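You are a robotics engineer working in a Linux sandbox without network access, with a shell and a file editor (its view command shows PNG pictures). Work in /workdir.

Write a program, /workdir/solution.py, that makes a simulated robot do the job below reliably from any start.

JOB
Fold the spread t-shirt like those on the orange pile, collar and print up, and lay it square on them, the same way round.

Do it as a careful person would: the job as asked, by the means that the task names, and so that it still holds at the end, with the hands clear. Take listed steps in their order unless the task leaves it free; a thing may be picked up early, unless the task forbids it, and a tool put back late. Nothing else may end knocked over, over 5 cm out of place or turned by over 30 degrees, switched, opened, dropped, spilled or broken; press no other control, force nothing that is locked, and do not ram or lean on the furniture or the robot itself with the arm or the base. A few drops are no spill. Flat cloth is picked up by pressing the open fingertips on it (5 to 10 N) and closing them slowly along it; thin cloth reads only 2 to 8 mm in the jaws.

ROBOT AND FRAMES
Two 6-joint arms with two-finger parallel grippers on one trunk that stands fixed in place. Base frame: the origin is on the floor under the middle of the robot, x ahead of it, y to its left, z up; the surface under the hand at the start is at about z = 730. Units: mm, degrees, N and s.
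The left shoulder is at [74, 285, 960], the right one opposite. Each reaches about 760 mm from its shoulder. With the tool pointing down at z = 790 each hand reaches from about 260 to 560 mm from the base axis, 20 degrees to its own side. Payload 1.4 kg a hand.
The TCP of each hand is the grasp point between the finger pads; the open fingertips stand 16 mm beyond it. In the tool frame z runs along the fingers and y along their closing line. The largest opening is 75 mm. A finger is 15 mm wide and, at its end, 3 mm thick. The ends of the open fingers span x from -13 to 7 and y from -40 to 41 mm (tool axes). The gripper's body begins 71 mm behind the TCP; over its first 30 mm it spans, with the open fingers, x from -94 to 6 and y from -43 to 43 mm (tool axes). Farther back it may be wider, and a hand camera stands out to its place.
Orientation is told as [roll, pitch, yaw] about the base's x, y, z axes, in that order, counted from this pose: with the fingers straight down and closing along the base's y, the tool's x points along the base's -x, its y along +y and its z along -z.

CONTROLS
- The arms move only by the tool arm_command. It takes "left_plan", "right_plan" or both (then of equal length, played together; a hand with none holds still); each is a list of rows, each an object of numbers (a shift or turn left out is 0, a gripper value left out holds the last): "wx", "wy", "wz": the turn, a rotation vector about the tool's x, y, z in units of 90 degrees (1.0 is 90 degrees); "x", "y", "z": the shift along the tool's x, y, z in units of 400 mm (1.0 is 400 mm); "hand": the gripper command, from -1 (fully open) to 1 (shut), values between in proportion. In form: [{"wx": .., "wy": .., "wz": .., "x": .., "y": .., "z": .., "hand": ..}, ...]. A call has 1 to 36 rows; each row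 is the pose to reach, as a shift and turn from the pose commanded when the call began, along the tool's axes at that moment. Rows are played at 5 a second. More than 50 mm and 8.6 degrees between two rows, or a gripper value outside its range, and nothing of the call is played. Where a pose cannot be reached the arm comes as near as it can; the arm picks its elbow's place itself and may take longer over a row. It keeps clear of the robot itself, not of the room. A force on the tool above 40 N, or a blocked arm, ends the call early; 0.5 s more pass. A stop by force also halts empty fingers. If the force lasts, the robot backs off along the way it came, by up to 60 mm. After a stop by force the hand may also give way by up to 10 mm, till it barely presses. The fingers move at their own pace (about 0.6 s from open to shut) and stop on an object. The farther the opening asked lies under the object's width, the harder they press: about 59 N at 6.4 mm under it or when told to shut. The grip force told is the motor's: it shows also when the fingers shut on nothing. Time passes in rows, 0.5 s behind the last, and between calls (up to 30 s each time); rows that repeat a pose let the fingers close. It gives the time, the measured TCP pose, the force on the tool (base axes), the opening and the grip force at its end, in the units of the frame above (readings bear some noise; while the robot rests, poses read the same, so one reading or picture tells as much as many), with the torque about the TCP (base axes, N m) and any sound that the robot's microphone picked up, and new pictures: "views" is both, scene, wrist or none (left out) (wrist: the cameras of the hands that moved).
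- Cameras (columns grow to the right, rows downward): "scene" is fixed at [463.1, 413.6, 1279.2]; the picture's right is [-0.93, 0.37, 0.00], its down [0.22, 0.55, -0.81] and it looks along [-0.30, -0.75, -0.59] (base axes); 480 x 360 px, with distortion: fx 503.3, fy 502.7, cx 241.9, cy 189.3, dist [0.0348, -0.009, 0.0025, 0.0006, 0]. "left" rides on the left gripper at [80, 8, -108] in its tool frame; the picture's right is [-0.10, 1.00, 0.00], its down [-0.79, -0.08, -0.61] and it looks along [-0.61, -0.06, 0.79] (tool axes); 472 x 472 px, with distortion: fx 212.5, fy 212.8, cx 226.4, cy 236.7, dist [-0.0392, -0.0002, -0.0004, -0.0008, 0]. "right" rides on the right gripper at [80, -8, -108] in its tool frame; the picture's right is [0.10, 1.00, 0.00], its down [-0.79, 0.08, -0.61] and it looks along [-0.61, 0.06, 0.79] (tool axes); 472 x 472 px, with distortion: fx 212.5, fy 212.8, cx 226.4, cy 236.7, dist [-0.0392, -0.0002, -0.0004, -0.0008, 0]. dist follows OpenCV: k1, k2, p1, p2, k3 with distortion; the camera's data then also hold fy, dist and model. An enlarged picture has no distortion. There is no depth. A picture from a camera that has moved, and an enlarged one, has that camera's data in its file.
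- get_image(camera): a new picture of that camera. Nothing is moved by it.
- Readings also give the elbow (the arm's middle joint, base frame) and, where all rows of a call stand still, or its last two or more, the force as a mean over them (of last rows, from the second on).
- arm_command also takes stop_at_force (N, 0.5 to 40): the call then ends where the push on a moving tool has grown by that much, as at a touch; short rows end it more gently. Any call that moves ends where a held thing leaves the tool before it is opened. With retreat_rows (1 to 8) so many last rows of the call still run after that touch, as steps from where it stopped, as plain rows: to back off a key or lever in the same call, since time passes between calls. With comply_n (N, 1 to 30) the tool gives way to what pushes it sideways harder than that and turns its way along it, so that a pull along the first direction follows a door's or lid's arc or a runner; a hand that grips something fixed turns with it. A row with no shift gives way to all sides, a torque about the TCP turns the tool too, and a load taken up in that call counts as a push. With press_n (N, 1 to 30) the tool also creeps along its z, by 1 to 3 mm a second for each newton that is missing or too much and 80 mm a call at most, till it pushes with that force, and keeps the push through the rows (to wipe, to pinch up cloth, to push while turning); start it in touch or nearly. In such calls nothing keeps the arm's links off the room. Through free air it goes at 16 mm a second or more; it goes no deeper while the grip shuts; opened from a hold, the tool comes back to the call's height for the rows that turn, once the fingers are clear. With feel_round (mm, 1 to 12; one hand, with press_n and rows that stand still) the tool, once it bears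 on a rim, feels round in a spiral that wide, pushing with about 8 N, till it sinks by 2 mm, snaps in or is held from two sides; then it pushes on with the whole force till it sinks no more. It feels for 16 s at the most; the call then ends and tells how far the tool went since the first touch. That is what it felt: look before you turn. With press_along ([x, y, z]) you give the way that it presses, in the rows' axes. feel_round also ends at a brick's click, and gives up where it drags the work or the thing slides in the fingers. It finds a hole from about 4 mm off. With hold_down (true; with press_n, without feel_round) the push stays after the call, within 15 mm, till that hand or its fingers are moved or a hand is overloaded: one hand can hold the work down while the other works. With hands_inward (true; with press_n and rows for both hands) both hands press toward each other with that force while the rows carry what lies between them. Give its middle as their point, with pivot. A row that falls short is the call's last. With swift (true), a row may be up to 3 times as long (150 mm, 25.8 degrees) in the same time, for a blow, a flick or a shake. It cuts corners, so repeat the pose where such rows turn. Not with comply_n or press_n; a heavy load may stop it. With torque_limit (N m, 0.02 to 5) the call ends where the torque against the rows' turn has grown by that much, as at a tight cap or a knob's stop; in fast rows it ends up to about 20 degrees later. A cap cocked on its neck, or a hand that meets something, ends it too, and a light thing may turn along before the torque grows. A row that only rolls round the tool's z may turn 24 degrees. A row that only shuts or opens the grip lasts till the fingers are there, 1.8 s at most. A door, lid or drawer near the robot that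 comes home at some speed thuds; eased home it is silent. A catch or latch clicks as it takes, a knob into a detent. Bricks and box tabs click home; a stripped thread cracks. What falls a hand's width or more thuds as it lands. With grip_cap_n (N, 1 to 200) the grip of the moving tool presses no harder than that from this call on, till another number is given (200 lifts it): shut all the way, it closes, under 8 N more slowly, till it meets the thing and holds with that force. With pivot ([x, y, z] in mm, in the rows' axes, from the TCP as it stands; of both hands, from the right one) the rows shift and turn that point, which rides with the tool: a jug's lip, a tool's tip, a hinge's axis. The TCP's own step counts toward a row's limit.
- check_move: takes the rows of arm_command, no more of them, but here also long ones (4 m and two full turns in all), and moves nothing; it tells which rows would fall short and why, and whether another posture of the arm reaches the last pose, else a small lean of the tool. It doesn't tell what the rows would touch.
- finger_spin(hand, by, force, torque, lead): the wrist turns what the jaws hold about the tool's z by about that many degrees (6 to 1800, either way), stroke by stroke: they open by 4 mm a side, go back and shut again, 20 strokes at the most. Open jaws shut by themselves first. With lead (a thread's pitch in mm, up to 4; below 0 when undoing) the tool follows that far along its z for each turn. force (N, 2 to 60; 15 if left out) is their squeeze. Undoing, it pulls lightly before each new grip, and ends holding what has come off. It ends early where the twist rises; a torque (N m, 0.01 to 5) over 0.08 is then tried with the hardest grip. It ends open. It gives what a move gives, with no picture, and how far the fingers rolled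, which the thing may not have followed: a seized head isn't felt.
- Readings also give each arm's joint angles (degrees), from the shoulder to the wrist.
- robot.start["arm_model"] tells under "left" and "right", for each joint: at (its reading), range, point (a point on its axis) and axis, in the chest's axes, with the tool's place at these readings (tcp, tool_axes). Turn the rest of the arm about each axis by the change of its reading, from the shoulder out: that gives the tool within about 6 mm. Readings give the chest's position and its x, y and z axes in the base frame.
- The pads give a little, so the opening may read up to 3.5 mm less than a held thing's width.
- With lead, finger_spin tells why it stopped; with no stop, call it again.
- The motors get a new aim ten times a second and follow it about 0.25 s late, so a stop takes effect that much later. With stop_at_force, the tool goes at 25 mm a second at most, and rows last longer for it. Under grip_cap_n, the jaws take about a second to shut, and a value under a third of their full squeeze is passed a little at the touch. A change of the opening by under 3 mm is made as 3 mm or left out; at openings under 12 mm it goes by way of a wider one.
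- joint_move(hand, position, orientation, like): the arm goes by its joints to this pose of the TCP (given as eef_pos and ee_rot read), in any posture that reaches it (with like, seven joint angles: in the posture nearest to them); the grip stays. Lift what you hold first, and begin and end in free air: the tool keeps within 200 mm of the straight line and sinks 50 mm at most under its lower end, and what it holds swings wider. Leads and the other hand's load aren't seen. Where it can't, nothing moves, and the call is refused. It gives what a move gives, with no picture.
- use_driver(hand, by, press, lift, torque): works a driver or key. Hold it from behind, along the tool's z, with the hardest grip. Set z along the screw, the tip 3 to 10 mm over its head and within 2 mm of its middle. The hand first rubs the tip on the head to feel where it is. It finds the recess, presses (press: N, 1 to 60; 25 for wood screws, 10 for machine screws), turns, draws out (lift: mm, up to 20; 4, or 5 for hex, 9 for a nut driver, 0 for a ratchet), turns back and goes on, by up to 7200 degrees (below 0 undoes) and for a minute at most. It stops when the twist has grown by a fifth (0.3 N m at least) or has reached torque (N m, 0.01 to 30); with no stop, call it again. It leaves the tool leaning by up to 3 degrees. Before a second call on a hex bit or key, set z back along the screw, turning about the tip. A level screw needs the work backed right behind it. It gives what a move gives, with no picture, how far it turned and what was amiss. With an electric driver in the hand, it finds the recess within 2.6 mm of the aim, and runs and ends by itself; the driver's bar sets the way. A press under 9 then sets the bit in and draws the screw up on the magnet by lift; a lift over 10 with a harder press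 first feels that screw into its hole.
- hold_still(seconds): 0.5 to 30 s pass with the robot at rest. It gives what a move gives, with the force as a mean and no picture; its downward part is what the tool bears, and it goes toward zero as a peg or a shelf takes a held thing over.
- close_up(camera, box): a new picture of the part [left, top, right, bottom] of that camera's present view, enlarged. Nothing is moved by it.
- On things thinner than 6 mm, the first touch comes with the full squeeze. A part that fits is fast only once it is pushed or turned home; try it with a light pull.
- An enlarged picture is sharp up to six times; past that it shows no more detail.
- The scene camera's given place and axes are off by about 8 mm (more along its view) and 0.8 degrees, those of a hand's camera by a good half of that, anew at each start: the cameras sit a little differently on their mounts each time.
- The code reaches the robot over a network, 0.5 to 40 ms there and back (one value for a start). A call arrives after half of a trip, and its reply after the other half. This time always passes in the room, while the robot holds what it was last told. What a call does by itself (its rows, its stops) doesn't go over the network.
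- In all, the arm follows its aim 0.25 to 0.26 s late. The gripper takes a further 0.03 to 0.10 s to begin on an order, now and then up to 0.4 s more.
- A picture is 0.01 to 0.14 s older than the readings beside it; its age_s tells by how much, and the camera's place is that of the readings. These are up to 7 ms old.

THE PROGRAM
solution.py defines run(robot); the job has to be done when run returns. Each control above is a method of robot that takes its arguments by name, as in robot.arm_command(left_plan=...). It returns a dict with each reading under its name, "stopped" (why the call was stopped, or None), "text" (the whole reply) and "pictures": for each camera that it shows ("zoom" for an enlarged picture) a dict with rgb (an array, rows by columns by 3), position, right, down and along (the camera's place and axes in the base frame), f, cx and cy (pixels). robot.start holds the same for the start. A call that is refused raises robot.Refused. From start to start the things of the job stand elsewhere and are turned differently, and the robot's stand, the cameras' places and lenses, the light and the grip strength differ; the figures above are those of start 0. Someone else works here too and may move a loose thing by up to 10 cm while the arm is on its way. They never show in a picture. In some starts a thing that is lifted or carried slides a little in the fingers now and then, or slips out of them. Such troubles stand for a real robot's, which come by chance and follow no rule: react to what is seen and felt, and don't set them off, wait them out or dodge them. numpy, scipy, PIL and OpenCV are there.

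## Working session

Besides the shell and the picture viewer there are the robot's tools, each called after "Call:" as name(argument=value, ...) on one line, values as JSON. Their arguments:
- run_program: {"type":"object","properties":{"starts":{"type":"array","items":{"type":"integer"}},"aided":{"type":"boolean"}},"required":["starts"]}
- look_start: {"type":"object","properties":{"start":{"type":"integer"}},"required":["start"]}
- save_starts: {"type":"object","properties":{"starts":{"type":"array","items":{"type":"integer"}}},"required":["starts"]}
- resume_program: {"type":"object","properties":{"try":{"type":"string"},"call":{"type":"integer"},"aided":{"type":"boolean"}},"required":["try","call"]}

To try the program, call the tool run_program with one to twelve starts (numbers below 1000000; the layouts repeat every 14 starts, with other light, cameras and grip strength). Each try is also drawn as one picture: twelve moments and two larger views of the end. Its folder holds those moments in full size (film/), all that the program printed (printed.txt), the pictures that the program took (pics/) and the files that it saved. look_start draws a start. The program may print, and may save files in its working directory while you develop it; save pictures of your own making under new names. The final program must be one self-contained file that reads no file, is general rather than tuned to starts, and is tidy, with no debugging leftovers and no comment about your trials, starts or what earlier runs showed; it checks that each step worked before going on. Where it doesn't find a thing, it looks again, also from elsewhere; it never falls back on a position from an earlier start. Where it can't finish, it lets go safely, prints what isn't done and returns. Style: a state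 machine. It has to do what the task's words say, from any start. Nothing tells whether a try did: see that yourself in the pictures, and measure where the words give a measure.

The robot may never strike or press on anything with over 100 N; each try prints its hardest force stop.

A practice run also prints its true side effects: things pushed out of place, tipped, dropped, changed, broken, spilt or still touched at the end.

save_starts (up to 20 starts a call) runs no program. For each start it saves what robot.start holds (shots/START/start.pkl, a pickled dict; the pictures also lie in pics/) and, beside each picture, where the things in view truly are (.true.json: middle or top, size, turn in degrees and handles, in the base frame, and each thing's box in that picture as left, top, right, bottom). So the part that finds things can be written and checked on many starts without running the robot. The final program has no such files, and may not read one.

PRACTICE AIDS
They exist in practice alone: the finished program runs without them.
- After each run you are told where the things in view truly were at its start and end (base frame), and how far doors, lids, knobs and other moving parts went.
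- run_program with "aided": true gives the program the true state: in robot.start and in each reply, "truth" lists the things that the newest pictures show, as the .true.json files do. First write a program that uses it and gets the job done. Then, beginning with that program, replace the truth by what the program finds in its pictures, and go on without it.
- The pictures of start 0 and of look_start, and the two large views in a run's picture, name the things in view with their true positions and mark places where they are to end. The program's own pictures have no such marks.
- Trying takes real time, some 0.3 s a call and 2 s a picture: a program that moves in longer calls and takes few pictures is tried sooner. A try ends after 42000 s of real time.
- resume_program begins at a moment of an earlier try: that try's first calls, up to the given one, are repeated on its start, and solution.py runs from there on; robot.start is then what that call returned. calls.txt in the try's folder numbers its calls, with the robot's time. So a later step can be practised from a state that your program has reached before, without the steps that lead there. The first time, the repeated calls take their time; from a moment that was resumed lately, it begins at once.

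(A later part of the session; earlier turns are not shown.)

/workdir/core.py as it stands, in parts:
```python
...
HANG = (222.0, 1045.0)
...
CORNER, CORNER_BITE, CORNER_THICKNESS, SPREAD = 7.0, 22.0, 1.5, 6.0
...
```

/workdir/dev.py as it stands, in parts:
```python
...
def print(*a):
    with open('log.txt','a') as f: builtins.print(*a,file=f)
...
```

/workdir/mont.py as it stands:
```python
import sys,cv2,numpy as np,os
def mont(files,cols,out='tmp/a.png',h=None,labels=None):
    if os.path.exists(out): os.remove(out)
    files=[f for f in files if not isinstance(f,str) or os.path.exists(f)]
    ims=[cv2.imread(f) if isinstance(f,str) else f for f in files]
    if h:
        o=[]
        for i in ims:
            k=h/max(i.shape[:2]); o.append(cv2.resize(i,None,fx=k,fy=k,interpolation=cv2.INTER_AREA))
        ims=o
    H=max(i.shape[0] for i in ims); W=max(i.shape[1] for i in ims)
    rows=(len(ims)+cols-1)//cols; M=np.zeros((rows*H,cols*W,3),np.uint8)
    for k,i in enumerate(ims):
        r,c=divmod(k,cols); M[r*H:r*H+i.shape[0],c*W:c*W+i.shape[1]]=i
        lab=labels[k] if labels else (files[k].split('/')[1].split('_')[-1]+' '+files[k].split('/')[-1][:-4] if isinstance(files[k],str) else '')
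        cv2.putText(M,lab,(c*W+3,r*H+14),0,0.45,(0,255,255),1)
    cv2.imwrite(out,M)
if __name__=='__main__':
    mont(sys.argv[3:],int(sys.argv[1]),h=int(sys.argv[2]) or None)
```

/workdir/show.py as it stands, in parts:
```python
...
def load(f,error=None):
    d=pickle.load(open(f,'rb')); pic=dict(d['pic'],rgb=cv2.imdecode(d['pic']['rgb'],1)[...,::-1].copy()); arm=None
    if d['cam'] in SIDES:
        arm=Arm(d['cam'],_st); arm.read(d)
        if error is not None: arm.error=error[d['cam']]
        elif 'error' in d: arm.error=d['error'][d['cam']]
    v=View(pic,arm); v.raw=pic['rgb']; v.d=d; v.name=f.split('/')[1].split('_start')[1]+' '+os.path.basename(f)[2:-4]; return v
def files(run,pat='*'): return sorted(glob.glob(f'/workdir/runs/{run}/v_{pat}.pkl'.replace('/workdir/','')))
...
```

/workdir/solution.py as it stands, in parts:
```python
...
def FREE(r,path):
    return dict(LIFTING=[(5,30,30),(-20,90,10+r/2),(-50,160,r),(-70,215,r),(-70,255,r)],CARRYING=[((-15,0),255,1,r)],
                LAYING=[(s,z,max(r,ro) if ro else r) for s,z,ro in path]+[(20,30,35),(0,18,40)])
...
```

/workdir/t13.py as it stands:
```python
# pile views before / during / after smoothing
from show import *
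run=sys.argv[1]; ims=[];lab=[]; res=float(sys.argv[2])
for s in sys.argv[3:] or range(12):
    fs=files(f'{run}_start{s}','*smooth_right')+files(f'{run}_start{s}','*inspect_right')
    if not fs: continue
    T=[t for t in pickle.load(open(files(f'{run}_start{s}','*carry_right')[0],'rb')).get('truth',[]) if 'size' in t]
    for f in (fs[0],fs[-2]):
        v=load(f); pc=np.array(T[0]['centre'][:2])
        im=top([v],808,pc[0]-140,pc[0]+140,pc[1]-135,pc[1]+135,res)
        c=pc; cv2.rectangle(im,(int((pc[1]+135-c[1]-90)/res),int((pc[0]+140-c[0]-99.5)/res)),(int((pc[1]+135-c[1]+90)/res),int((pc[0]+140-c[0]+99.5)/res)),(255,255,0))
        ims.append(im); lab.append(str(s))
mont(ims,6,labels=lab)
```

Call:
run_program(starts=[30,45,46,47,48,49,50,51,52,53,54,41], aided=true)

```text
start 30: the program ran to its end; ended at 340 s after 317 calls; force stops 0; side effects: none; picture: runs/021_start30/film.png
truly, at the start (base frame, mm): orange t-shirt middle [397.0, 90.0, 732.0], its own corners (two of the hem, then the upper outer ends) [[622.0, -29.0, 732.0], [578.0, 269.0, 732.0], [264.0, 303.0, 733.0], [331.0, -152.0, 733.0]], the middle of its top edge [219.0, 64.0, 732.0], 100% lying open; folded orange t-shirt middle [312.0, -321.0, 781.0], turned -90.0 degrees; folded orange t-shirt middle [319.0, -323.0, 760.0], turned -89.0 degrees; folded orange t-shirt middle [313.0, -318.0, 740.0], turned -91.0 degrees
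truly, at the end (base frame, mm): orange t-shirt middle [316.0, -325.0, 804.0], its own corners (two of the hem, then the upper outer ends) [[425.0, -307.0, 787.0], [395.0, -370.0, 799.0], [310.0, -302.0, 811.0], [371.0, -234.0, 793.0]], the middle of its top edge [380.0, -322.0, 806.0], 28% lying open; folded orange t-shirt middle [312.0, -321.0, 781.0], turned -90.0 degrees; folded orange t-shirt middle [319.0, -323.0, 760.0], turned -89.0 degrees; folded orange t-shirt middle [313.0, -318.0, 740.0], turned -91.0 degrees
halve: the fingers did not catch the cloth
halve: the fingers did not catch the cloth
halve: the fingers did not catch the cloth
end None t=340 real=4189

start 45: the program ran to its end; ended at 225 s after 181 calls; force stops 0; side effects: none; picture: runs/021_start45/film.png
truly, at the start (base frame, mm): orange t-shirt middle [526.0, 88.0, 732.0], its own corners (two of the hem, then the upper outer ends) [[709.0, -89.0, 732.0], [750.0, 209.0, 732.0], [457.0, 329.0, 733.0], [395.0, -127.0, 733.0]], the middle of its top edge [348.0, 112.0, 732.0], 100% lying open; folded orange t-shirt middle [412.0, -321.0, 781.0], turned -90.0 degrees; folded orange t-shirt middle [419.0, -323.0, 760.0], turned -89.0 degrees; folded orange t-shirt middle [413.0, -318.0, 740.0], turned -91.0 degrees
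truly, at the end (base frame, mm): orange t-shirt middle [400.0, -310.0, 802.0], its own corners (two of the hem, then the upper outer ends) [[502.0, -279.0, 802.0], [492.0, -348.0, 798.0], [436.0, -304.0, 796.0], [361.0, -257.0, 800.0]], the middle of its top edge [484.0, -294.0, 806.0], 30% lying open; folded orange t-shirt middle [411.0, -319.0, 781.0], turned -89.0 degrees; folded orange t-shirt middle [417.0, -320.0, 760.0], turned -88.0 degrees; folded orange t-shirt middle [411.0, -315.0, 740.0], turned -91.0 degrees
end None t=225 real=3772

start 46: the program ran to its end; ended at 223 s after 197 calls; force stops 0; side effects: none; picture: runs/021_start46/film.png
truly, at the start (base frame, mm): orange t-shirt middle [416.0, -57.0, 732.0], its own corners (two of the hem, then the upper outer ends) [[636.0, -185.0, 732.0], [604.0, 115.0, 733.0], [291.0, 162.0, 733.0], [340.0, -296.0, 733.0]], the middle of its top edge [237.0, -76.0, 732.0], 100% lying open; folded orange t-shirt middle [312.0, -471.0, 781.0], turned -90.0 degrees; folded orange t-shirt middle [318.0, -473.0, 760.0], turned -89.0 degrees; folded orange t-shirt middle [312.0, -468.0, 740.0], turned -91.0 degrees
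truly, at the end (base frame, mm): orange t-shirt middle [318.0, -456.0, 796.0], its own corners (two of the hem, then the upper outer ends) [[420.0, -417.0, 755.0], [409.0, -514.0, 799.0], [332.0, -459.0, 796.0], [364.0, -331.0, 731.0]], the middle of its top edge [387.0, -458.0, 821.0], 31% lying open; folded orange t-shirt middle [312.0, -472.0, 781.0], turned -90.0 degrees; folded orange t-shirt middle [312.0, -468.0, 740.0], turned -91.0 degrees
end None t=223 real=3544

start 47: the program ran to its end; ended at 196 s after 171 calls; force stops 0; side effects: none; picture: runs/021_start47/film.png
truly, at the start (base frame, mm): orange t-shirt middle [509.0, 102.0, 732.0], its own corners (two of the hem, then the upper outer ends) [[728.0, -28.0, 732.0], [699.0, 271.0, 732.0], [386.0, 321.0, 733.0], [431.0, -137.0, 733.0]], the middle of its top edge [330.0, 84.0, 732.0], 100% lying open; folded orange t-shirt middle [412.0, -371.0, 781.0], turned -90.0 degrees; folded orange t-shirt middle [419.0, -373.0, 760.0], turned -89.0 degrees; folded orange t-shirt middle [413.0, -368.0, 740.0], turned -91.0 degrees
truly, at the end (base frame, mm): orange t-shirt middle [398.0, -362.0, 802.0], its own corners (two of the hem, then the upper outer ends) [[496.0, -355.0, 801.0], [493.0, -418.0, 799.0], [424.0, -326.0, 802.0], [368.0, -291.0, 805.0]], the middle of its top edge [481.0, -375.0, 799.0], 31% lying open; folded orange t-shirt middle [412.0, -371.0, 781.0], turned -90.0 degrees; folded orange t-shirt middle [419.0, -373.0, 760.0], turned -89.0 degrees; folded orange t-shirt middle [413.0, -368.0, 740.0], turned -91.0 degrees
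end None t=196 real=3157

start 48: the program ran to its end; ended at 214 s after 182 calls; force stops 0; side effects: none; picture: runs/021_start48/film.png
truly, at the start (base frame, mm): orange t-shirt middle [501.0, 123.0, 732.0], its own corners (two of the hem, then the upper outer ends) [[678.0, -60.0, 732.0], [729.0, 237.0, 732.0], [440.0, 366.0, 733.0], [363.0, -87.0, 733.0]], the middle of its top edge [324.0, 153.0, 732.0], 100% lying open; folded orange t-shirt middle [412.0, -321.0, 781.0], turned -90.0 degrees; folded orange t-shirt middle [418.0, -323.0, 760.0], turned -89.0 degrees; folded orange t-shirt middle [412.0, -318.0, 740.0], turned -91.0 degrees
truly, at the end (base frame, mm): orange t-shirt middle [394.0, -315.0, 806.0], its own corners (two of the hem, then the upper outer ends) [[503.0, -270.0, 799.0], [494.0, -360.0, 802.0], [411.0, -279.0, 818.0], [378.0, -330.0, 797.0]], the middle of its top edge [472.0, -293.0, 819.0], 26% lying open; folded orange t-shirt middle [412.0, -321.0, 781.0], turned -90.0 degrees; folded orange t-shirt middle [418.0, -323.0, 760.0], turned -89.0 degrees; folded orange t-shirt middle [412.0, -318.0, 740.0], turned -91.0 degrees
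end None t=214 real=3648

start 49: the program ran to its end; ended at 219 s after 196 calls; force stops 0; side effects: none; picture: runs/021_start49/film.png
truly, at the start (base frame, mm): orange t-shirt middle [429.0, 78.0, 732.0], its own corners (two of the hem, then the upper outer ends) [[627.0, -81.0, 732.0], [641.0, 219.0, 732.0], [338.0, 312.0, 733.0], [318.0, -148.0, 733.0]], the middle of its top edge [249.0, 86.0, 732.0], 100% lying open; folded orange t-shirt middle [312.0, -371.0, 781.0], turned -90.0 degrees; folded orange t-shirt middle [318.0, -373.0, 760.0], turned -89.0 degrees; folded orange t-shirt middle [312.0, -368.0, 740.0], turned -91.0 degrees
truly, at the end (base frame, mm): orange t-shirt middle [302.0, -370.0, 803.0], its own corners (two of the hem, then the upper outer ends) [[407.0, -355.0, 803.0], [416.0, -403.0, 802.0], [306.0, -328.0, 815.0], [291.0, -314.0, 801.0]], the middle of its top edge [368.0, -379.0, 802.0], 28% lying open; folded orange t-shirt middle [312.0, -371.0, 781.0], turned -90.0 degrees; folded orange t-shirt middle [318.0, -373.0, 760.0], turned -89.0 degrees; folded orange t-shirt middle [312.0, -368.0, 740.0], turned -91.0 degrees
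end None t=219 real=3543

start 50: the program ran to its end; ended at 206 s after 183 calls; force stops 0; side effects: none; picture: runs/021_start50/film.png
truly, at the start (base frame, mm): orange t-shirt middle [467.0, -4.0, 732.0], its own corners (two of the hem, then the upper outer ends) [[635.0, -195.0, 732.0], [700.0, 99.0, 732.0], [418.0, 242.0, 733.0], [319.0, -207.0, 733.0]], the middle of its top edge [291.0, 35.0, 732.0], 100% lying open; folded orange t-shirt middle [362.0, -421.0, 781.0], turned -90.0 degrees; folded orange t-shirt middle [368.0, -423.0, 760.0], turned -89.0 degrees; folded orange t-shirt middle [362.0, -418.0, 740.0], turned -91.0 degrees
truly, at the end (base frame, mm): orange t-shirt middle [345.0, -400.0, 806.0], its own corners (two of the hem, then the upper outer ends) [[449.0, -361.0, 792.0], [421.0, -447.0, 802.0], [368.0, -371.0, 812.0], [315.0, -342.0, 800.0]], the middle of its top edge [424.0, -391.0, 812.0], 26% lying open; folded orange t-shirt middle [362.0, -421.0, 781.0], turned -90.0 degrees; folded orange t-shirt middle [368.0, -423.0, 760.0], turned -89.0 degrees; folded orange t-shirt middle [362.0, -418.0, 740.0], turned -91.0 degrees
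end None t=206 real=3628

start 51: the program ran to its end; ended at 220 s after 181 calls; force stops 0; side effects: none; picture: runs/021_start51/film.png
truly, at the start (base frame, mm): orange t-shirt middle [432.0, -45.0, 732.0], its own corners (two of the hem, then the upper outer ends) [[616.0, -221.0, 732.0], [655.0, 78.0, 733.0], [362.0, 197.0, 733.0], [302.0, -260.0, 733.0]], the middle of its top edge [254.0, -21.0, 732.0], 100% lying open; folded orange t-shirt middle [312.0, -471.0, 781.0], turned -90.0 degrees; folded orange t-shirt middle [318.0, -473.0, 760.0], turned -89.0 degrees; folded orange t-shirt middle [312.0, -468.0, 740.0], turned -91.0 degrees
truly, at the end (base frame, mm): orange t-shirt middle [298.0, -466.0, 802.0], its own corners (two of the hem, then the upper outer ends) [[404.0, -443.0, 802.0], [409.0, -494.0, 804.0], [283.0, -481.0, 796.0], [259.0, -399.0, 802.0]], the middle of its top edge [361.0, -462.0, 797.0], 30% lying open
end None t=220 real=3804

start 52: the program ran to its end; ended at 205 s after 172 calls; force stops 0; side effects: none; picture: runs/021_start52/film.png
truly, at the start (base frame, mm): orange t-shirt middle [481.0, -89.0, 732.0], its own corners (two of the hem, then the upper outer ends) [[695.0, -227.0, 732.0], [677.0, 73.0, 732.0], [366.0, 134.0, 733.0], [394.0, -325.0, 733.0]], the middle of its top edge [301.0, -100.0, 732.0], 100% lying open; folded orange t-shirt middle [362.0, -521.0, 781.0], turned -90.0 degrees; folded orange t-shirt middle [368.0, -523.0, 760.0], turned -89.0 degrees; folded orange t-shirt middle [362.0, -518.0, 740.0], turned -91.0 degrees
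truly, at the end (base frame, mm): orange t-shirt middle [354.0, -521.0, 806.0], its own corners (two of the hem, then the upper outer ends) [[458.0, -477.0, 802.0], [463.0, -539.0, 796.0], [375.0, -504.0, 810.0], [332.0, -467.0, 792.0]], the middle of its top edge [425.0, -510.0, 818.0], 26% lying open; folded orange t-shirt middle [362.0, -521.0, 781.0], turned -90.0 degrees; folded orange t-shirt middle [368.0, -523.0, 760.0], turned -89.0 degrees; folded orange t-shirt middle [362.0, -518.0, 740.0], turned -91.0 degrees
end None t=205 real=3675

start 53: the program ran to its end; ended at 240 s after 206 calls; force stops 0; side effects: none; picture: runs/021_start53/film.png
truly, at the start (base frame, mm): orange t-shirt middle [479.0, 92.0, 732.0], its own corners (two of the hem, then the upper outer ends) [[618.0, -120.0, 732.0], [723.0, 162.0, 732.0], [465.0, 344.0, 733.0], [303.0, -88.0, 733.0]], the middle of its top edge [310.0, 156.0, 732.0], 100% lying open; folded orange t-shirt middle [362.0, -371.0, 781.0], turned -90.0 degrees; folded orange t-shirt middle [368.0, -373.0, 760.0], turned -89.0 degrees; folded orange t-shirt middle [362.0, -368.0, 740.0], turned -91.0 degrees
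truly, at the end (base frame, mm): orange t-shirt middle [360.0, -358.0, 802.0], its own corners (two of the hem, then the upper outer ends) [[459.0, -321.0, 801.0], [458.0, -383.0, 799.0], [391.0, -325.0, 800.0], [343.0, -334.0, 799.0]], the middle of its top edge [446.0, -349.0, 797.0], 30% lying open; folded orange t-shirt middle [362.0, -371.0, 781.0], turned -90.0 degrees; folded orange t-shirt middle [368.0, -373.0, 760.0], turned -89.0 degrees; folded orange t-shirt middle [362.0, -368.0, 740.0], turned -91.0 degrees
halve: left hand out of reach, approached as far as the arm can
end None t=240 real=3618

start 54: the program ran to its end; ended at 214 s after 190 calls; force stops 0; side effects: none; picture: runs/021_start54/film.png
truly, at the start (base frame, mm): orange t-shirt middle [428.0, 1.0, 732.0], its own corners (two of the hem, then the upper outer ends) [[590.0, -195.0, 732.0], [664.0, 97.0, 732.0], [387.0, 249.0, 733.0], [274.0, -197.0, 733.0]], the middle of its top edge [254.0, 45.0, 732.0], 100% lying open; folded orange t-shirt middle [312.0, -421.0, 781.0], turned -90.0 degrees; folded orange t-shirt middle [318.0, -423.0, 760.0], turned -89.0 degrees; folded orange t-shirt middle [312.0, -418.0, 740.0], turned -91.0 degrees
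truly, at the end (base frame, mm): orange t-shirt middle [318.0, -424.0, 803.0], its own corners (two of the hem, then the upper outer ends) [[425.0, -377.0, 755.0], [398.0, -499.0, 795.0], [306.0, -391.0, 813.0], [427.0, -343.0, 770.0]], the middle of its top edge [359.0, -433.0, 797.0], 28% lying open; folded orange t-shirt middle [312.0, -421.0, 781.0], turned -90.0 degrees
end None t=214 real=3719

start 41: the program ran to its end; ended at 200 s after 170 calls; force stops 0; side effects: none; picture: runs/021_start41/film.png
truly, at the start (base frame, mm): orange t-shirt middle [374.0, -90.0, 732.0], its own corners (two of the hem, then the upper outer ends) [[575.0, -247.0, 732.0], [584.0, 54.0, 732.0], [280.0, 143.0, 733.0], [266.0, -317.0, 733.0]], the middle of its top edge [194.0, -85.0, 732.0], 100% lying open; folded orange t-shirt middle [312.0, -471.0, 781.0], turned -90.0 degrees; folded orange t-shirt middle [318.0, -473.0, 760.0], turned -89.0 degrees; folded orange t-shirt middle [312.0, -468.0, 740.0], turned -91.0 degrees
truly, at the end (base frame, mm): orange t-shirt middle [298.0, -468.0, 802.0], its own corners (two of the hem, then the upper outer ends) [[398.0, -444.0, 801.0], [397.0, -505.0, 798.0], [328.0, -440.0, 804.0], [249.0, -394.0, 793.0]], the middle of its top edge [381.0, -468.0, 797.0], 31% lying open
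end None t=200 real=3320
```

```bash
cd /workdir; python t10.py 021 | cut -c1-170; grep -c again runs/021_start*/log.txt | tr '\n' ' '; python t13.py 021 1.25 30 46 48 50 52 54 45 47 49 51 53 41; cp tmp/a.png tmp/b.png; python stage.py 021 carry 1.0
```

```text
30 B ang +9 w 165/167 len 166/172 neck 172, -8 hem 165, +2 bite  19, +1 | E ang-14 w 148/168 len 156/116 neck 133,+39 hem 162,+30 fold +32, -5 top 845 pile+0
41 B ang +1 w 173/166 len 168/174 neck 160, +1 hem 169, -2 bite  17, +4 | E ang +1 w 165/169 len 178/183 neck 166, +1 hem 179, +1 fold  +8, -8 top 838 pile+0
45 B ang +3 w 172/161 len 168/170 neck 183,+10 hem 163, +4 bite  19, +4 | E ang -2 w 166/168 len 173/177 neck 168,+12 hem 173, +8 fold +14, +2 top 834 pile+0
46 B ang +3 w 165/181 len 164/157 neck 171, +6 hem 165,-12 bite  19, +4 | E ang -4 w 122/195 len 153/149 neck 153,+39 hem 179,+36 fold +24,-18 top 839 pile+0
47 B ang +2 w 172/171 len 162/171 neck 148, -5 hem 162,-12 bite  17, +3 | E ang -6 w 168/166 len 179/184 neck 165, -4 hem 177, -5 fold  +8, +6 top 840 pile+0
48 B ang +9 w 159/162 len 167/183 neck 174, +7 hem 173,-15 bite  19, +6 | E ang +5 w 160/136 len 146/150 neck 151,-13 hem 169,-15 fold +13, +4 top 847 pile+0
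49 B ang -0 w 167/161 len 168/180 neck 139,-12 hem 170,-17 bite  17, +2 | E ang +6 w 163/158 len 188/199 neck 127, -5 hem 189,-21 fold +10, -5 top 829 pile+0
50 B ang +6 w 156/148 len 164/172 neck 171, +2 hem 164, +5 bite  20, +1 | E ang +1 w 164/122 len 149/172 neck 151,+16 hem 155,+10 fold +14, +5 top 848 pile+0
51 B ang -1 w 172/161 len 176/177 neck 167, -3 hem 171, -3 bite  19, +2 | E ang -1 w 166/157 len 194/189 neck 145, -4 hem 186, +2 fold +10, +2 top 838 pile-1
52 B ang -2 w 179/165 len 167/176 neck 166, -9 hem 169, -9 bite  18, +2 | E ang+14 w 114/142 len 171/153 neck 159, +5 hem 189, -2 fold +16,-28 top 848 pile+0
53 B ang +4 w 170/166 len 169/173 neck 128, +2 hem 166, +4 bite  16, +3 | E ang+10 w 168/169 len 171/189 neck 171,-10 hem 178, -6 fold +20, -6 top 834 pile+0
54 B ang +2 w 169/162 len 173/175 neck 169, -0 hem 171,-11 bite  18, +2 | E ang-13 w 151/172 len 153/152 neck 115,+28 hem 164,+42 fold +29,-14 top 842 pile+0
runs/021_start30/log.txt:6 runs/021_start41/log.txt:0 runs/021_start45/log.txt:0 runs/021_start46/log.txt:2 runs/021_start47/log.txt:0 runs/021_start48/log.txt:0 runs/021_start49/log.txt:2 runs/021_start50/log.txt:0 runs/021_start51/log.txt:0 runs/021_start52/log.txt:0 runs/021_start53/log.txt:1 runs/021_start54/log.txt:1 
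```

View /workdir/tmp/b.png

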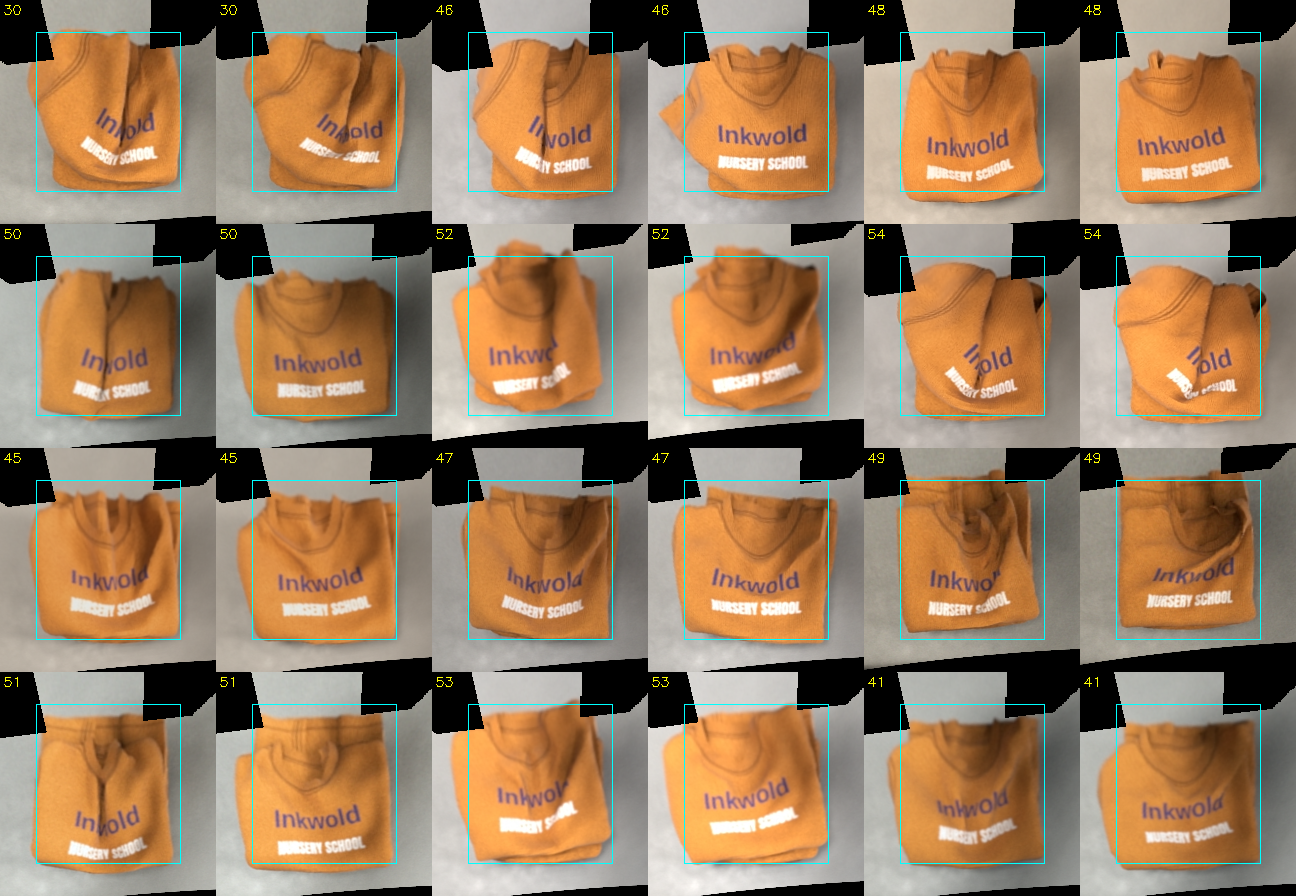

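View /workdir/tmp/a.png

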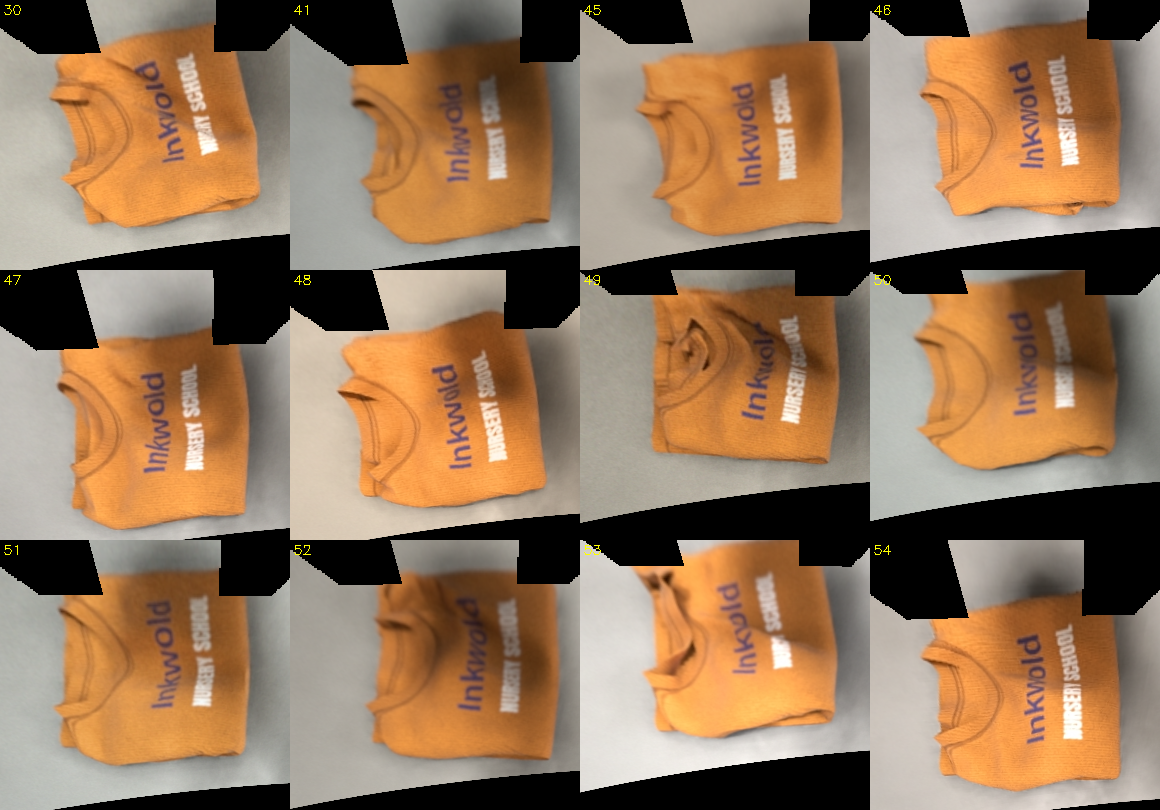

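```bash
cd /workdir
for s in 30 46 49 53 54; do echo "=== $s"; awk '/== halve/{f=1} /== carry/{f=0} f' runs/021_start$s/log.txt | grep -E -B1 "again|TROUBLE|grips" | grep -v -e '^--' -e "T mid" | cut -c1-130 | head -12; done
python - <<'E'
from show import *
for f in files('021_start53','*recover_*')[:1]:
    d=pickle.load(open(f,'rb')); print({k:v for k,v in d.items() if 'reach' in k})
ims=[];lab=[]
for s,n in ((30,0),(46,0),(49,0),(54,0),(45,0)):
    fs=files(f'021_start{s}','*halve_left')
    for f in fs[1:4]:
        v=load(f); ims.append(cv2.resize(v.raw[70:290,100:360,::-1],None,fx=1.2,fy=1.2)); lab.append(v.name+' %.1f'%v.d['left_opening'])
    v=load(fs[4]); ims.append(cv2.resize(v.raw[70:290,100:360,::-1],None,fx=1.2,fy=1.2)); lab.append(v.name)
mont(ims,4,labels=lab)
E
```

```text
=== 30
  #90 t102.7 r1414 l tip[419,-105,736] err[-3,-10,0] told[-10,28,-38] F[1,-4,12] op 0.0/3 
  > again left
  #102 t114.0 r1588 l tip[426,-106,737] err[-1,-9,1] told[-11,28,-38] F[0,-5,11] op 0.0/2 
  > again left
  #114 t124.5 r1767 l tip[425,-103,737] err[-3,-8,0] told[-9,27,-38] F[1,-4,12] op 0.0/2 
  > TROUBLE the fingers did not catch the cloth
  #138 t148.1 r1960 l tip[417,-115,737] err[-4,-11,1] told[-10,26,-37] F[1,-3,10] op 0.0/42 
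  > again left
  #151 t159.9 r2153 l tip[422,-121,738] err[0,-10,1] told[-7,24,-30] F[2,-4,10] op 0.0/2 
  > again left
  #163 t170.6 r2313 l tip[423,-122,738] err[-2,-10,1] told[-12,28,-40] F[0,-4,12] op 0.0/3 
  > TROUBLE the fingers did not catch the cloth
=== 46
  #92 t99.8 r1377 l tip[408,-101,733] err[-5,-9,-2] told[-8,25,-34] F[1,-5,10] op 0.3/0 
  > again left
  #104 t110.4 r1525 l tip[409,-99,733] err[-5,-11,-3] told[-11,24,-34] F[2,-4,11] op 0.0/2 
  > again left
  #127 t133.8 r1982 r tip[535,-104,728] err[4,-11,-7] told[-24,4,-30] F[2,-2,9] op 3.1/56 
  > grips [47.2 58. ] [-13.3   0.3] [ 42.8 -53.4] [-10.4  -4.1]
=== 49
  #90 t101.5 r1404 l tip[401,-108,734] err[-6,-9,-2] told[-9,25,-34] F[2,-5,11] op 0.3/1 
  > again left
  #102 t112.5 r1572 l tip[405,-109,735] err[-4,-9,-2] told[-9,27,-35] F[2,-4,11] op 0.6/1 
  > again left
  #125 t134.7 r2034 r tip[543,-112,729] err[4,-10,-6] told[-23,4,-28] F[4,0,8] op 2.8/18 
  > grips [49.3 54.8] [-11.   -7.9] [ 40.4 -61.9] [-4.1 -7.5]
=== 53
  #100 t117.6 r1648 l tip[414,-109,736] err[-5,-9,0] told[-2,20,-26] F[2,-4,8] op 0.0/0 
  > again left
  > TROUBLE left hand out of reach, approached as far as the arm can
  #136 t155.3 r2205 r tip[549,-103,733] err[3,-6,-3] told[-23,-1,-33] F[5,0,10] op 3.1/57 
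  > grips [46.9 56.1] [-9.7  4.3] [ 42.1 -63. ] [-2.8  4.1]
=== 54
  #90 t101.3 r1487 l tip[398,-102,736] err[-5,-9,1] told[-5,22,-30] F[2,-6,9] op 0.0/1 
  > again left
  #113 t122.8 r1967 r tip[539,-101,737] err[6,-5,2] told[-26,-2,-37] F[4,0,11] op 3.0/22 
  > grips [48.3 62.1] [-9.3 -3.2] [ 40.4 -65.3] [-8.4  3.6]
{'left hand out of reach, approached as far as the arm can': "row 1 (row 1: the arm can't take that pose from this posture; short by 0.0 mm and 4.0 degrees)"}
```

View /workdir/tmp/a.png

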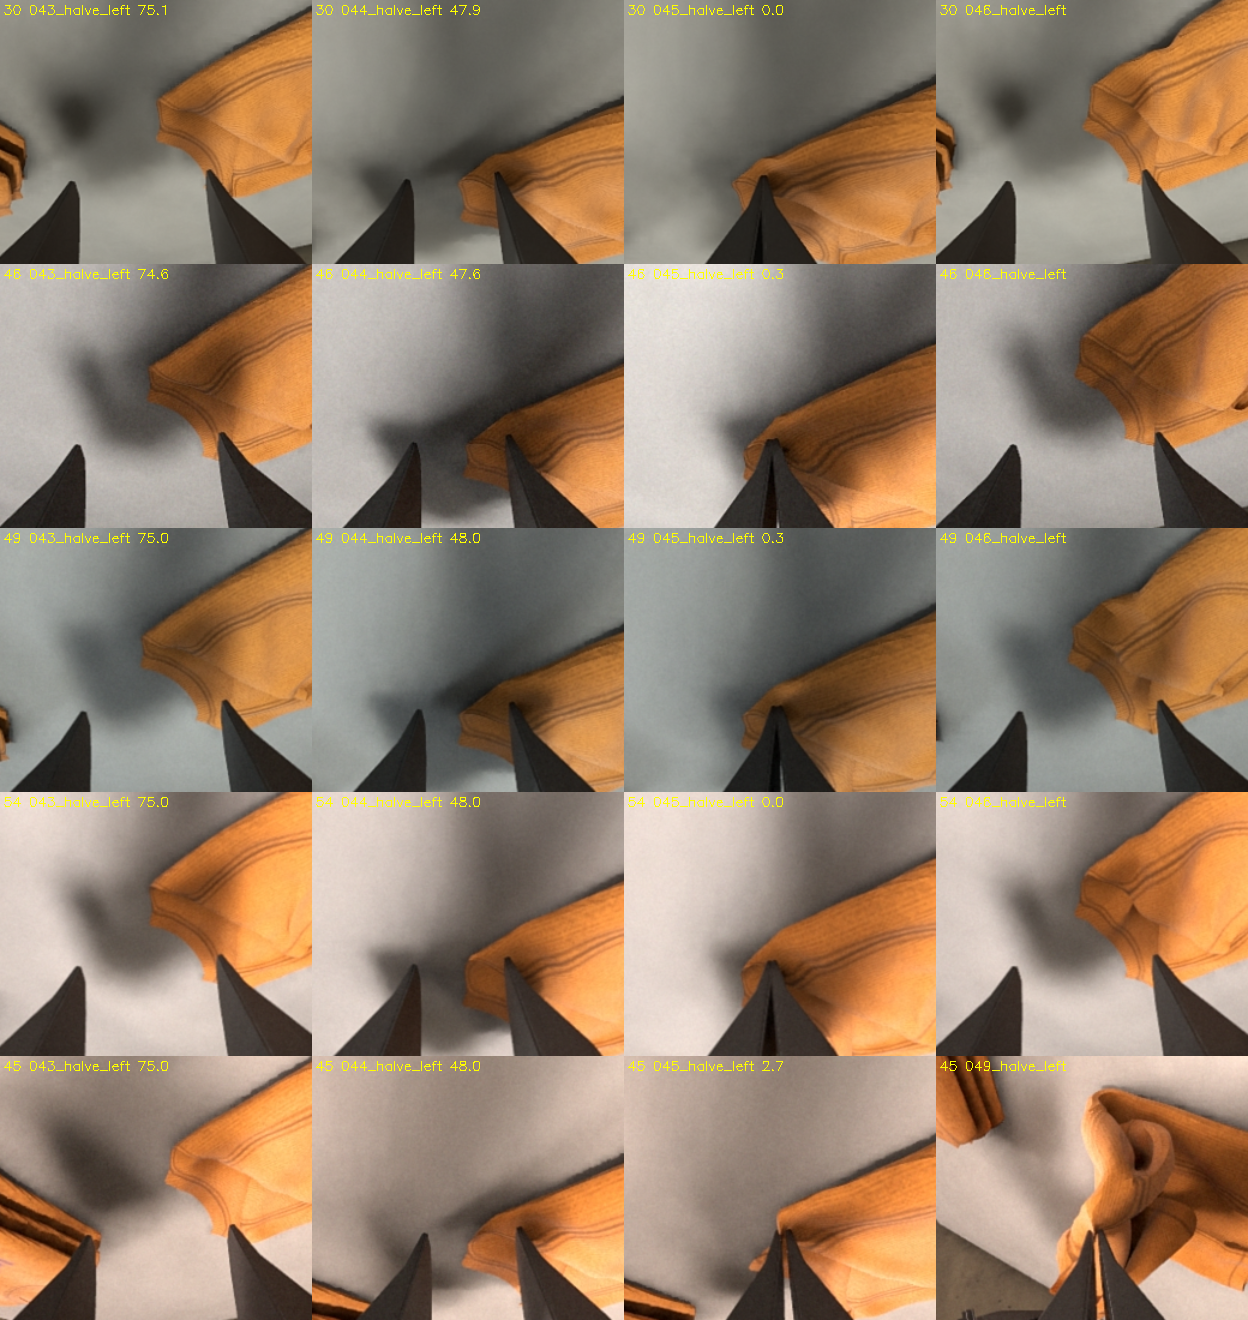

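```bash
cd /workdir; ls; wc -l p*.py core.py
```

```text
__pycache__
build.sh
cal.py
cal2.py
cal3.py
core.py
dev.py
kin.py
mock.py
mont.py
p1_head.py
p2_arm.py
p3_vision.py
p4_motion.py
p5_job.py
per.py
pics
runs
shots
show.py
solution.py
stage.py
start0
t1.py
t10.py
t11.py
t12.py
t13.py
t14.py
t15.py
t2.py
t3.py
t4.py
t5.py
t6.py
t7.py
t8.py
t9.py
tmp
vis.py
wrap.py
    85 p1_head.py
   161 p2_arm.py
   264 p3_vision.py
   111 p4_motion.py
   571 p5_job.py
    60 per.py
  1192 core.py
  2444 total
```

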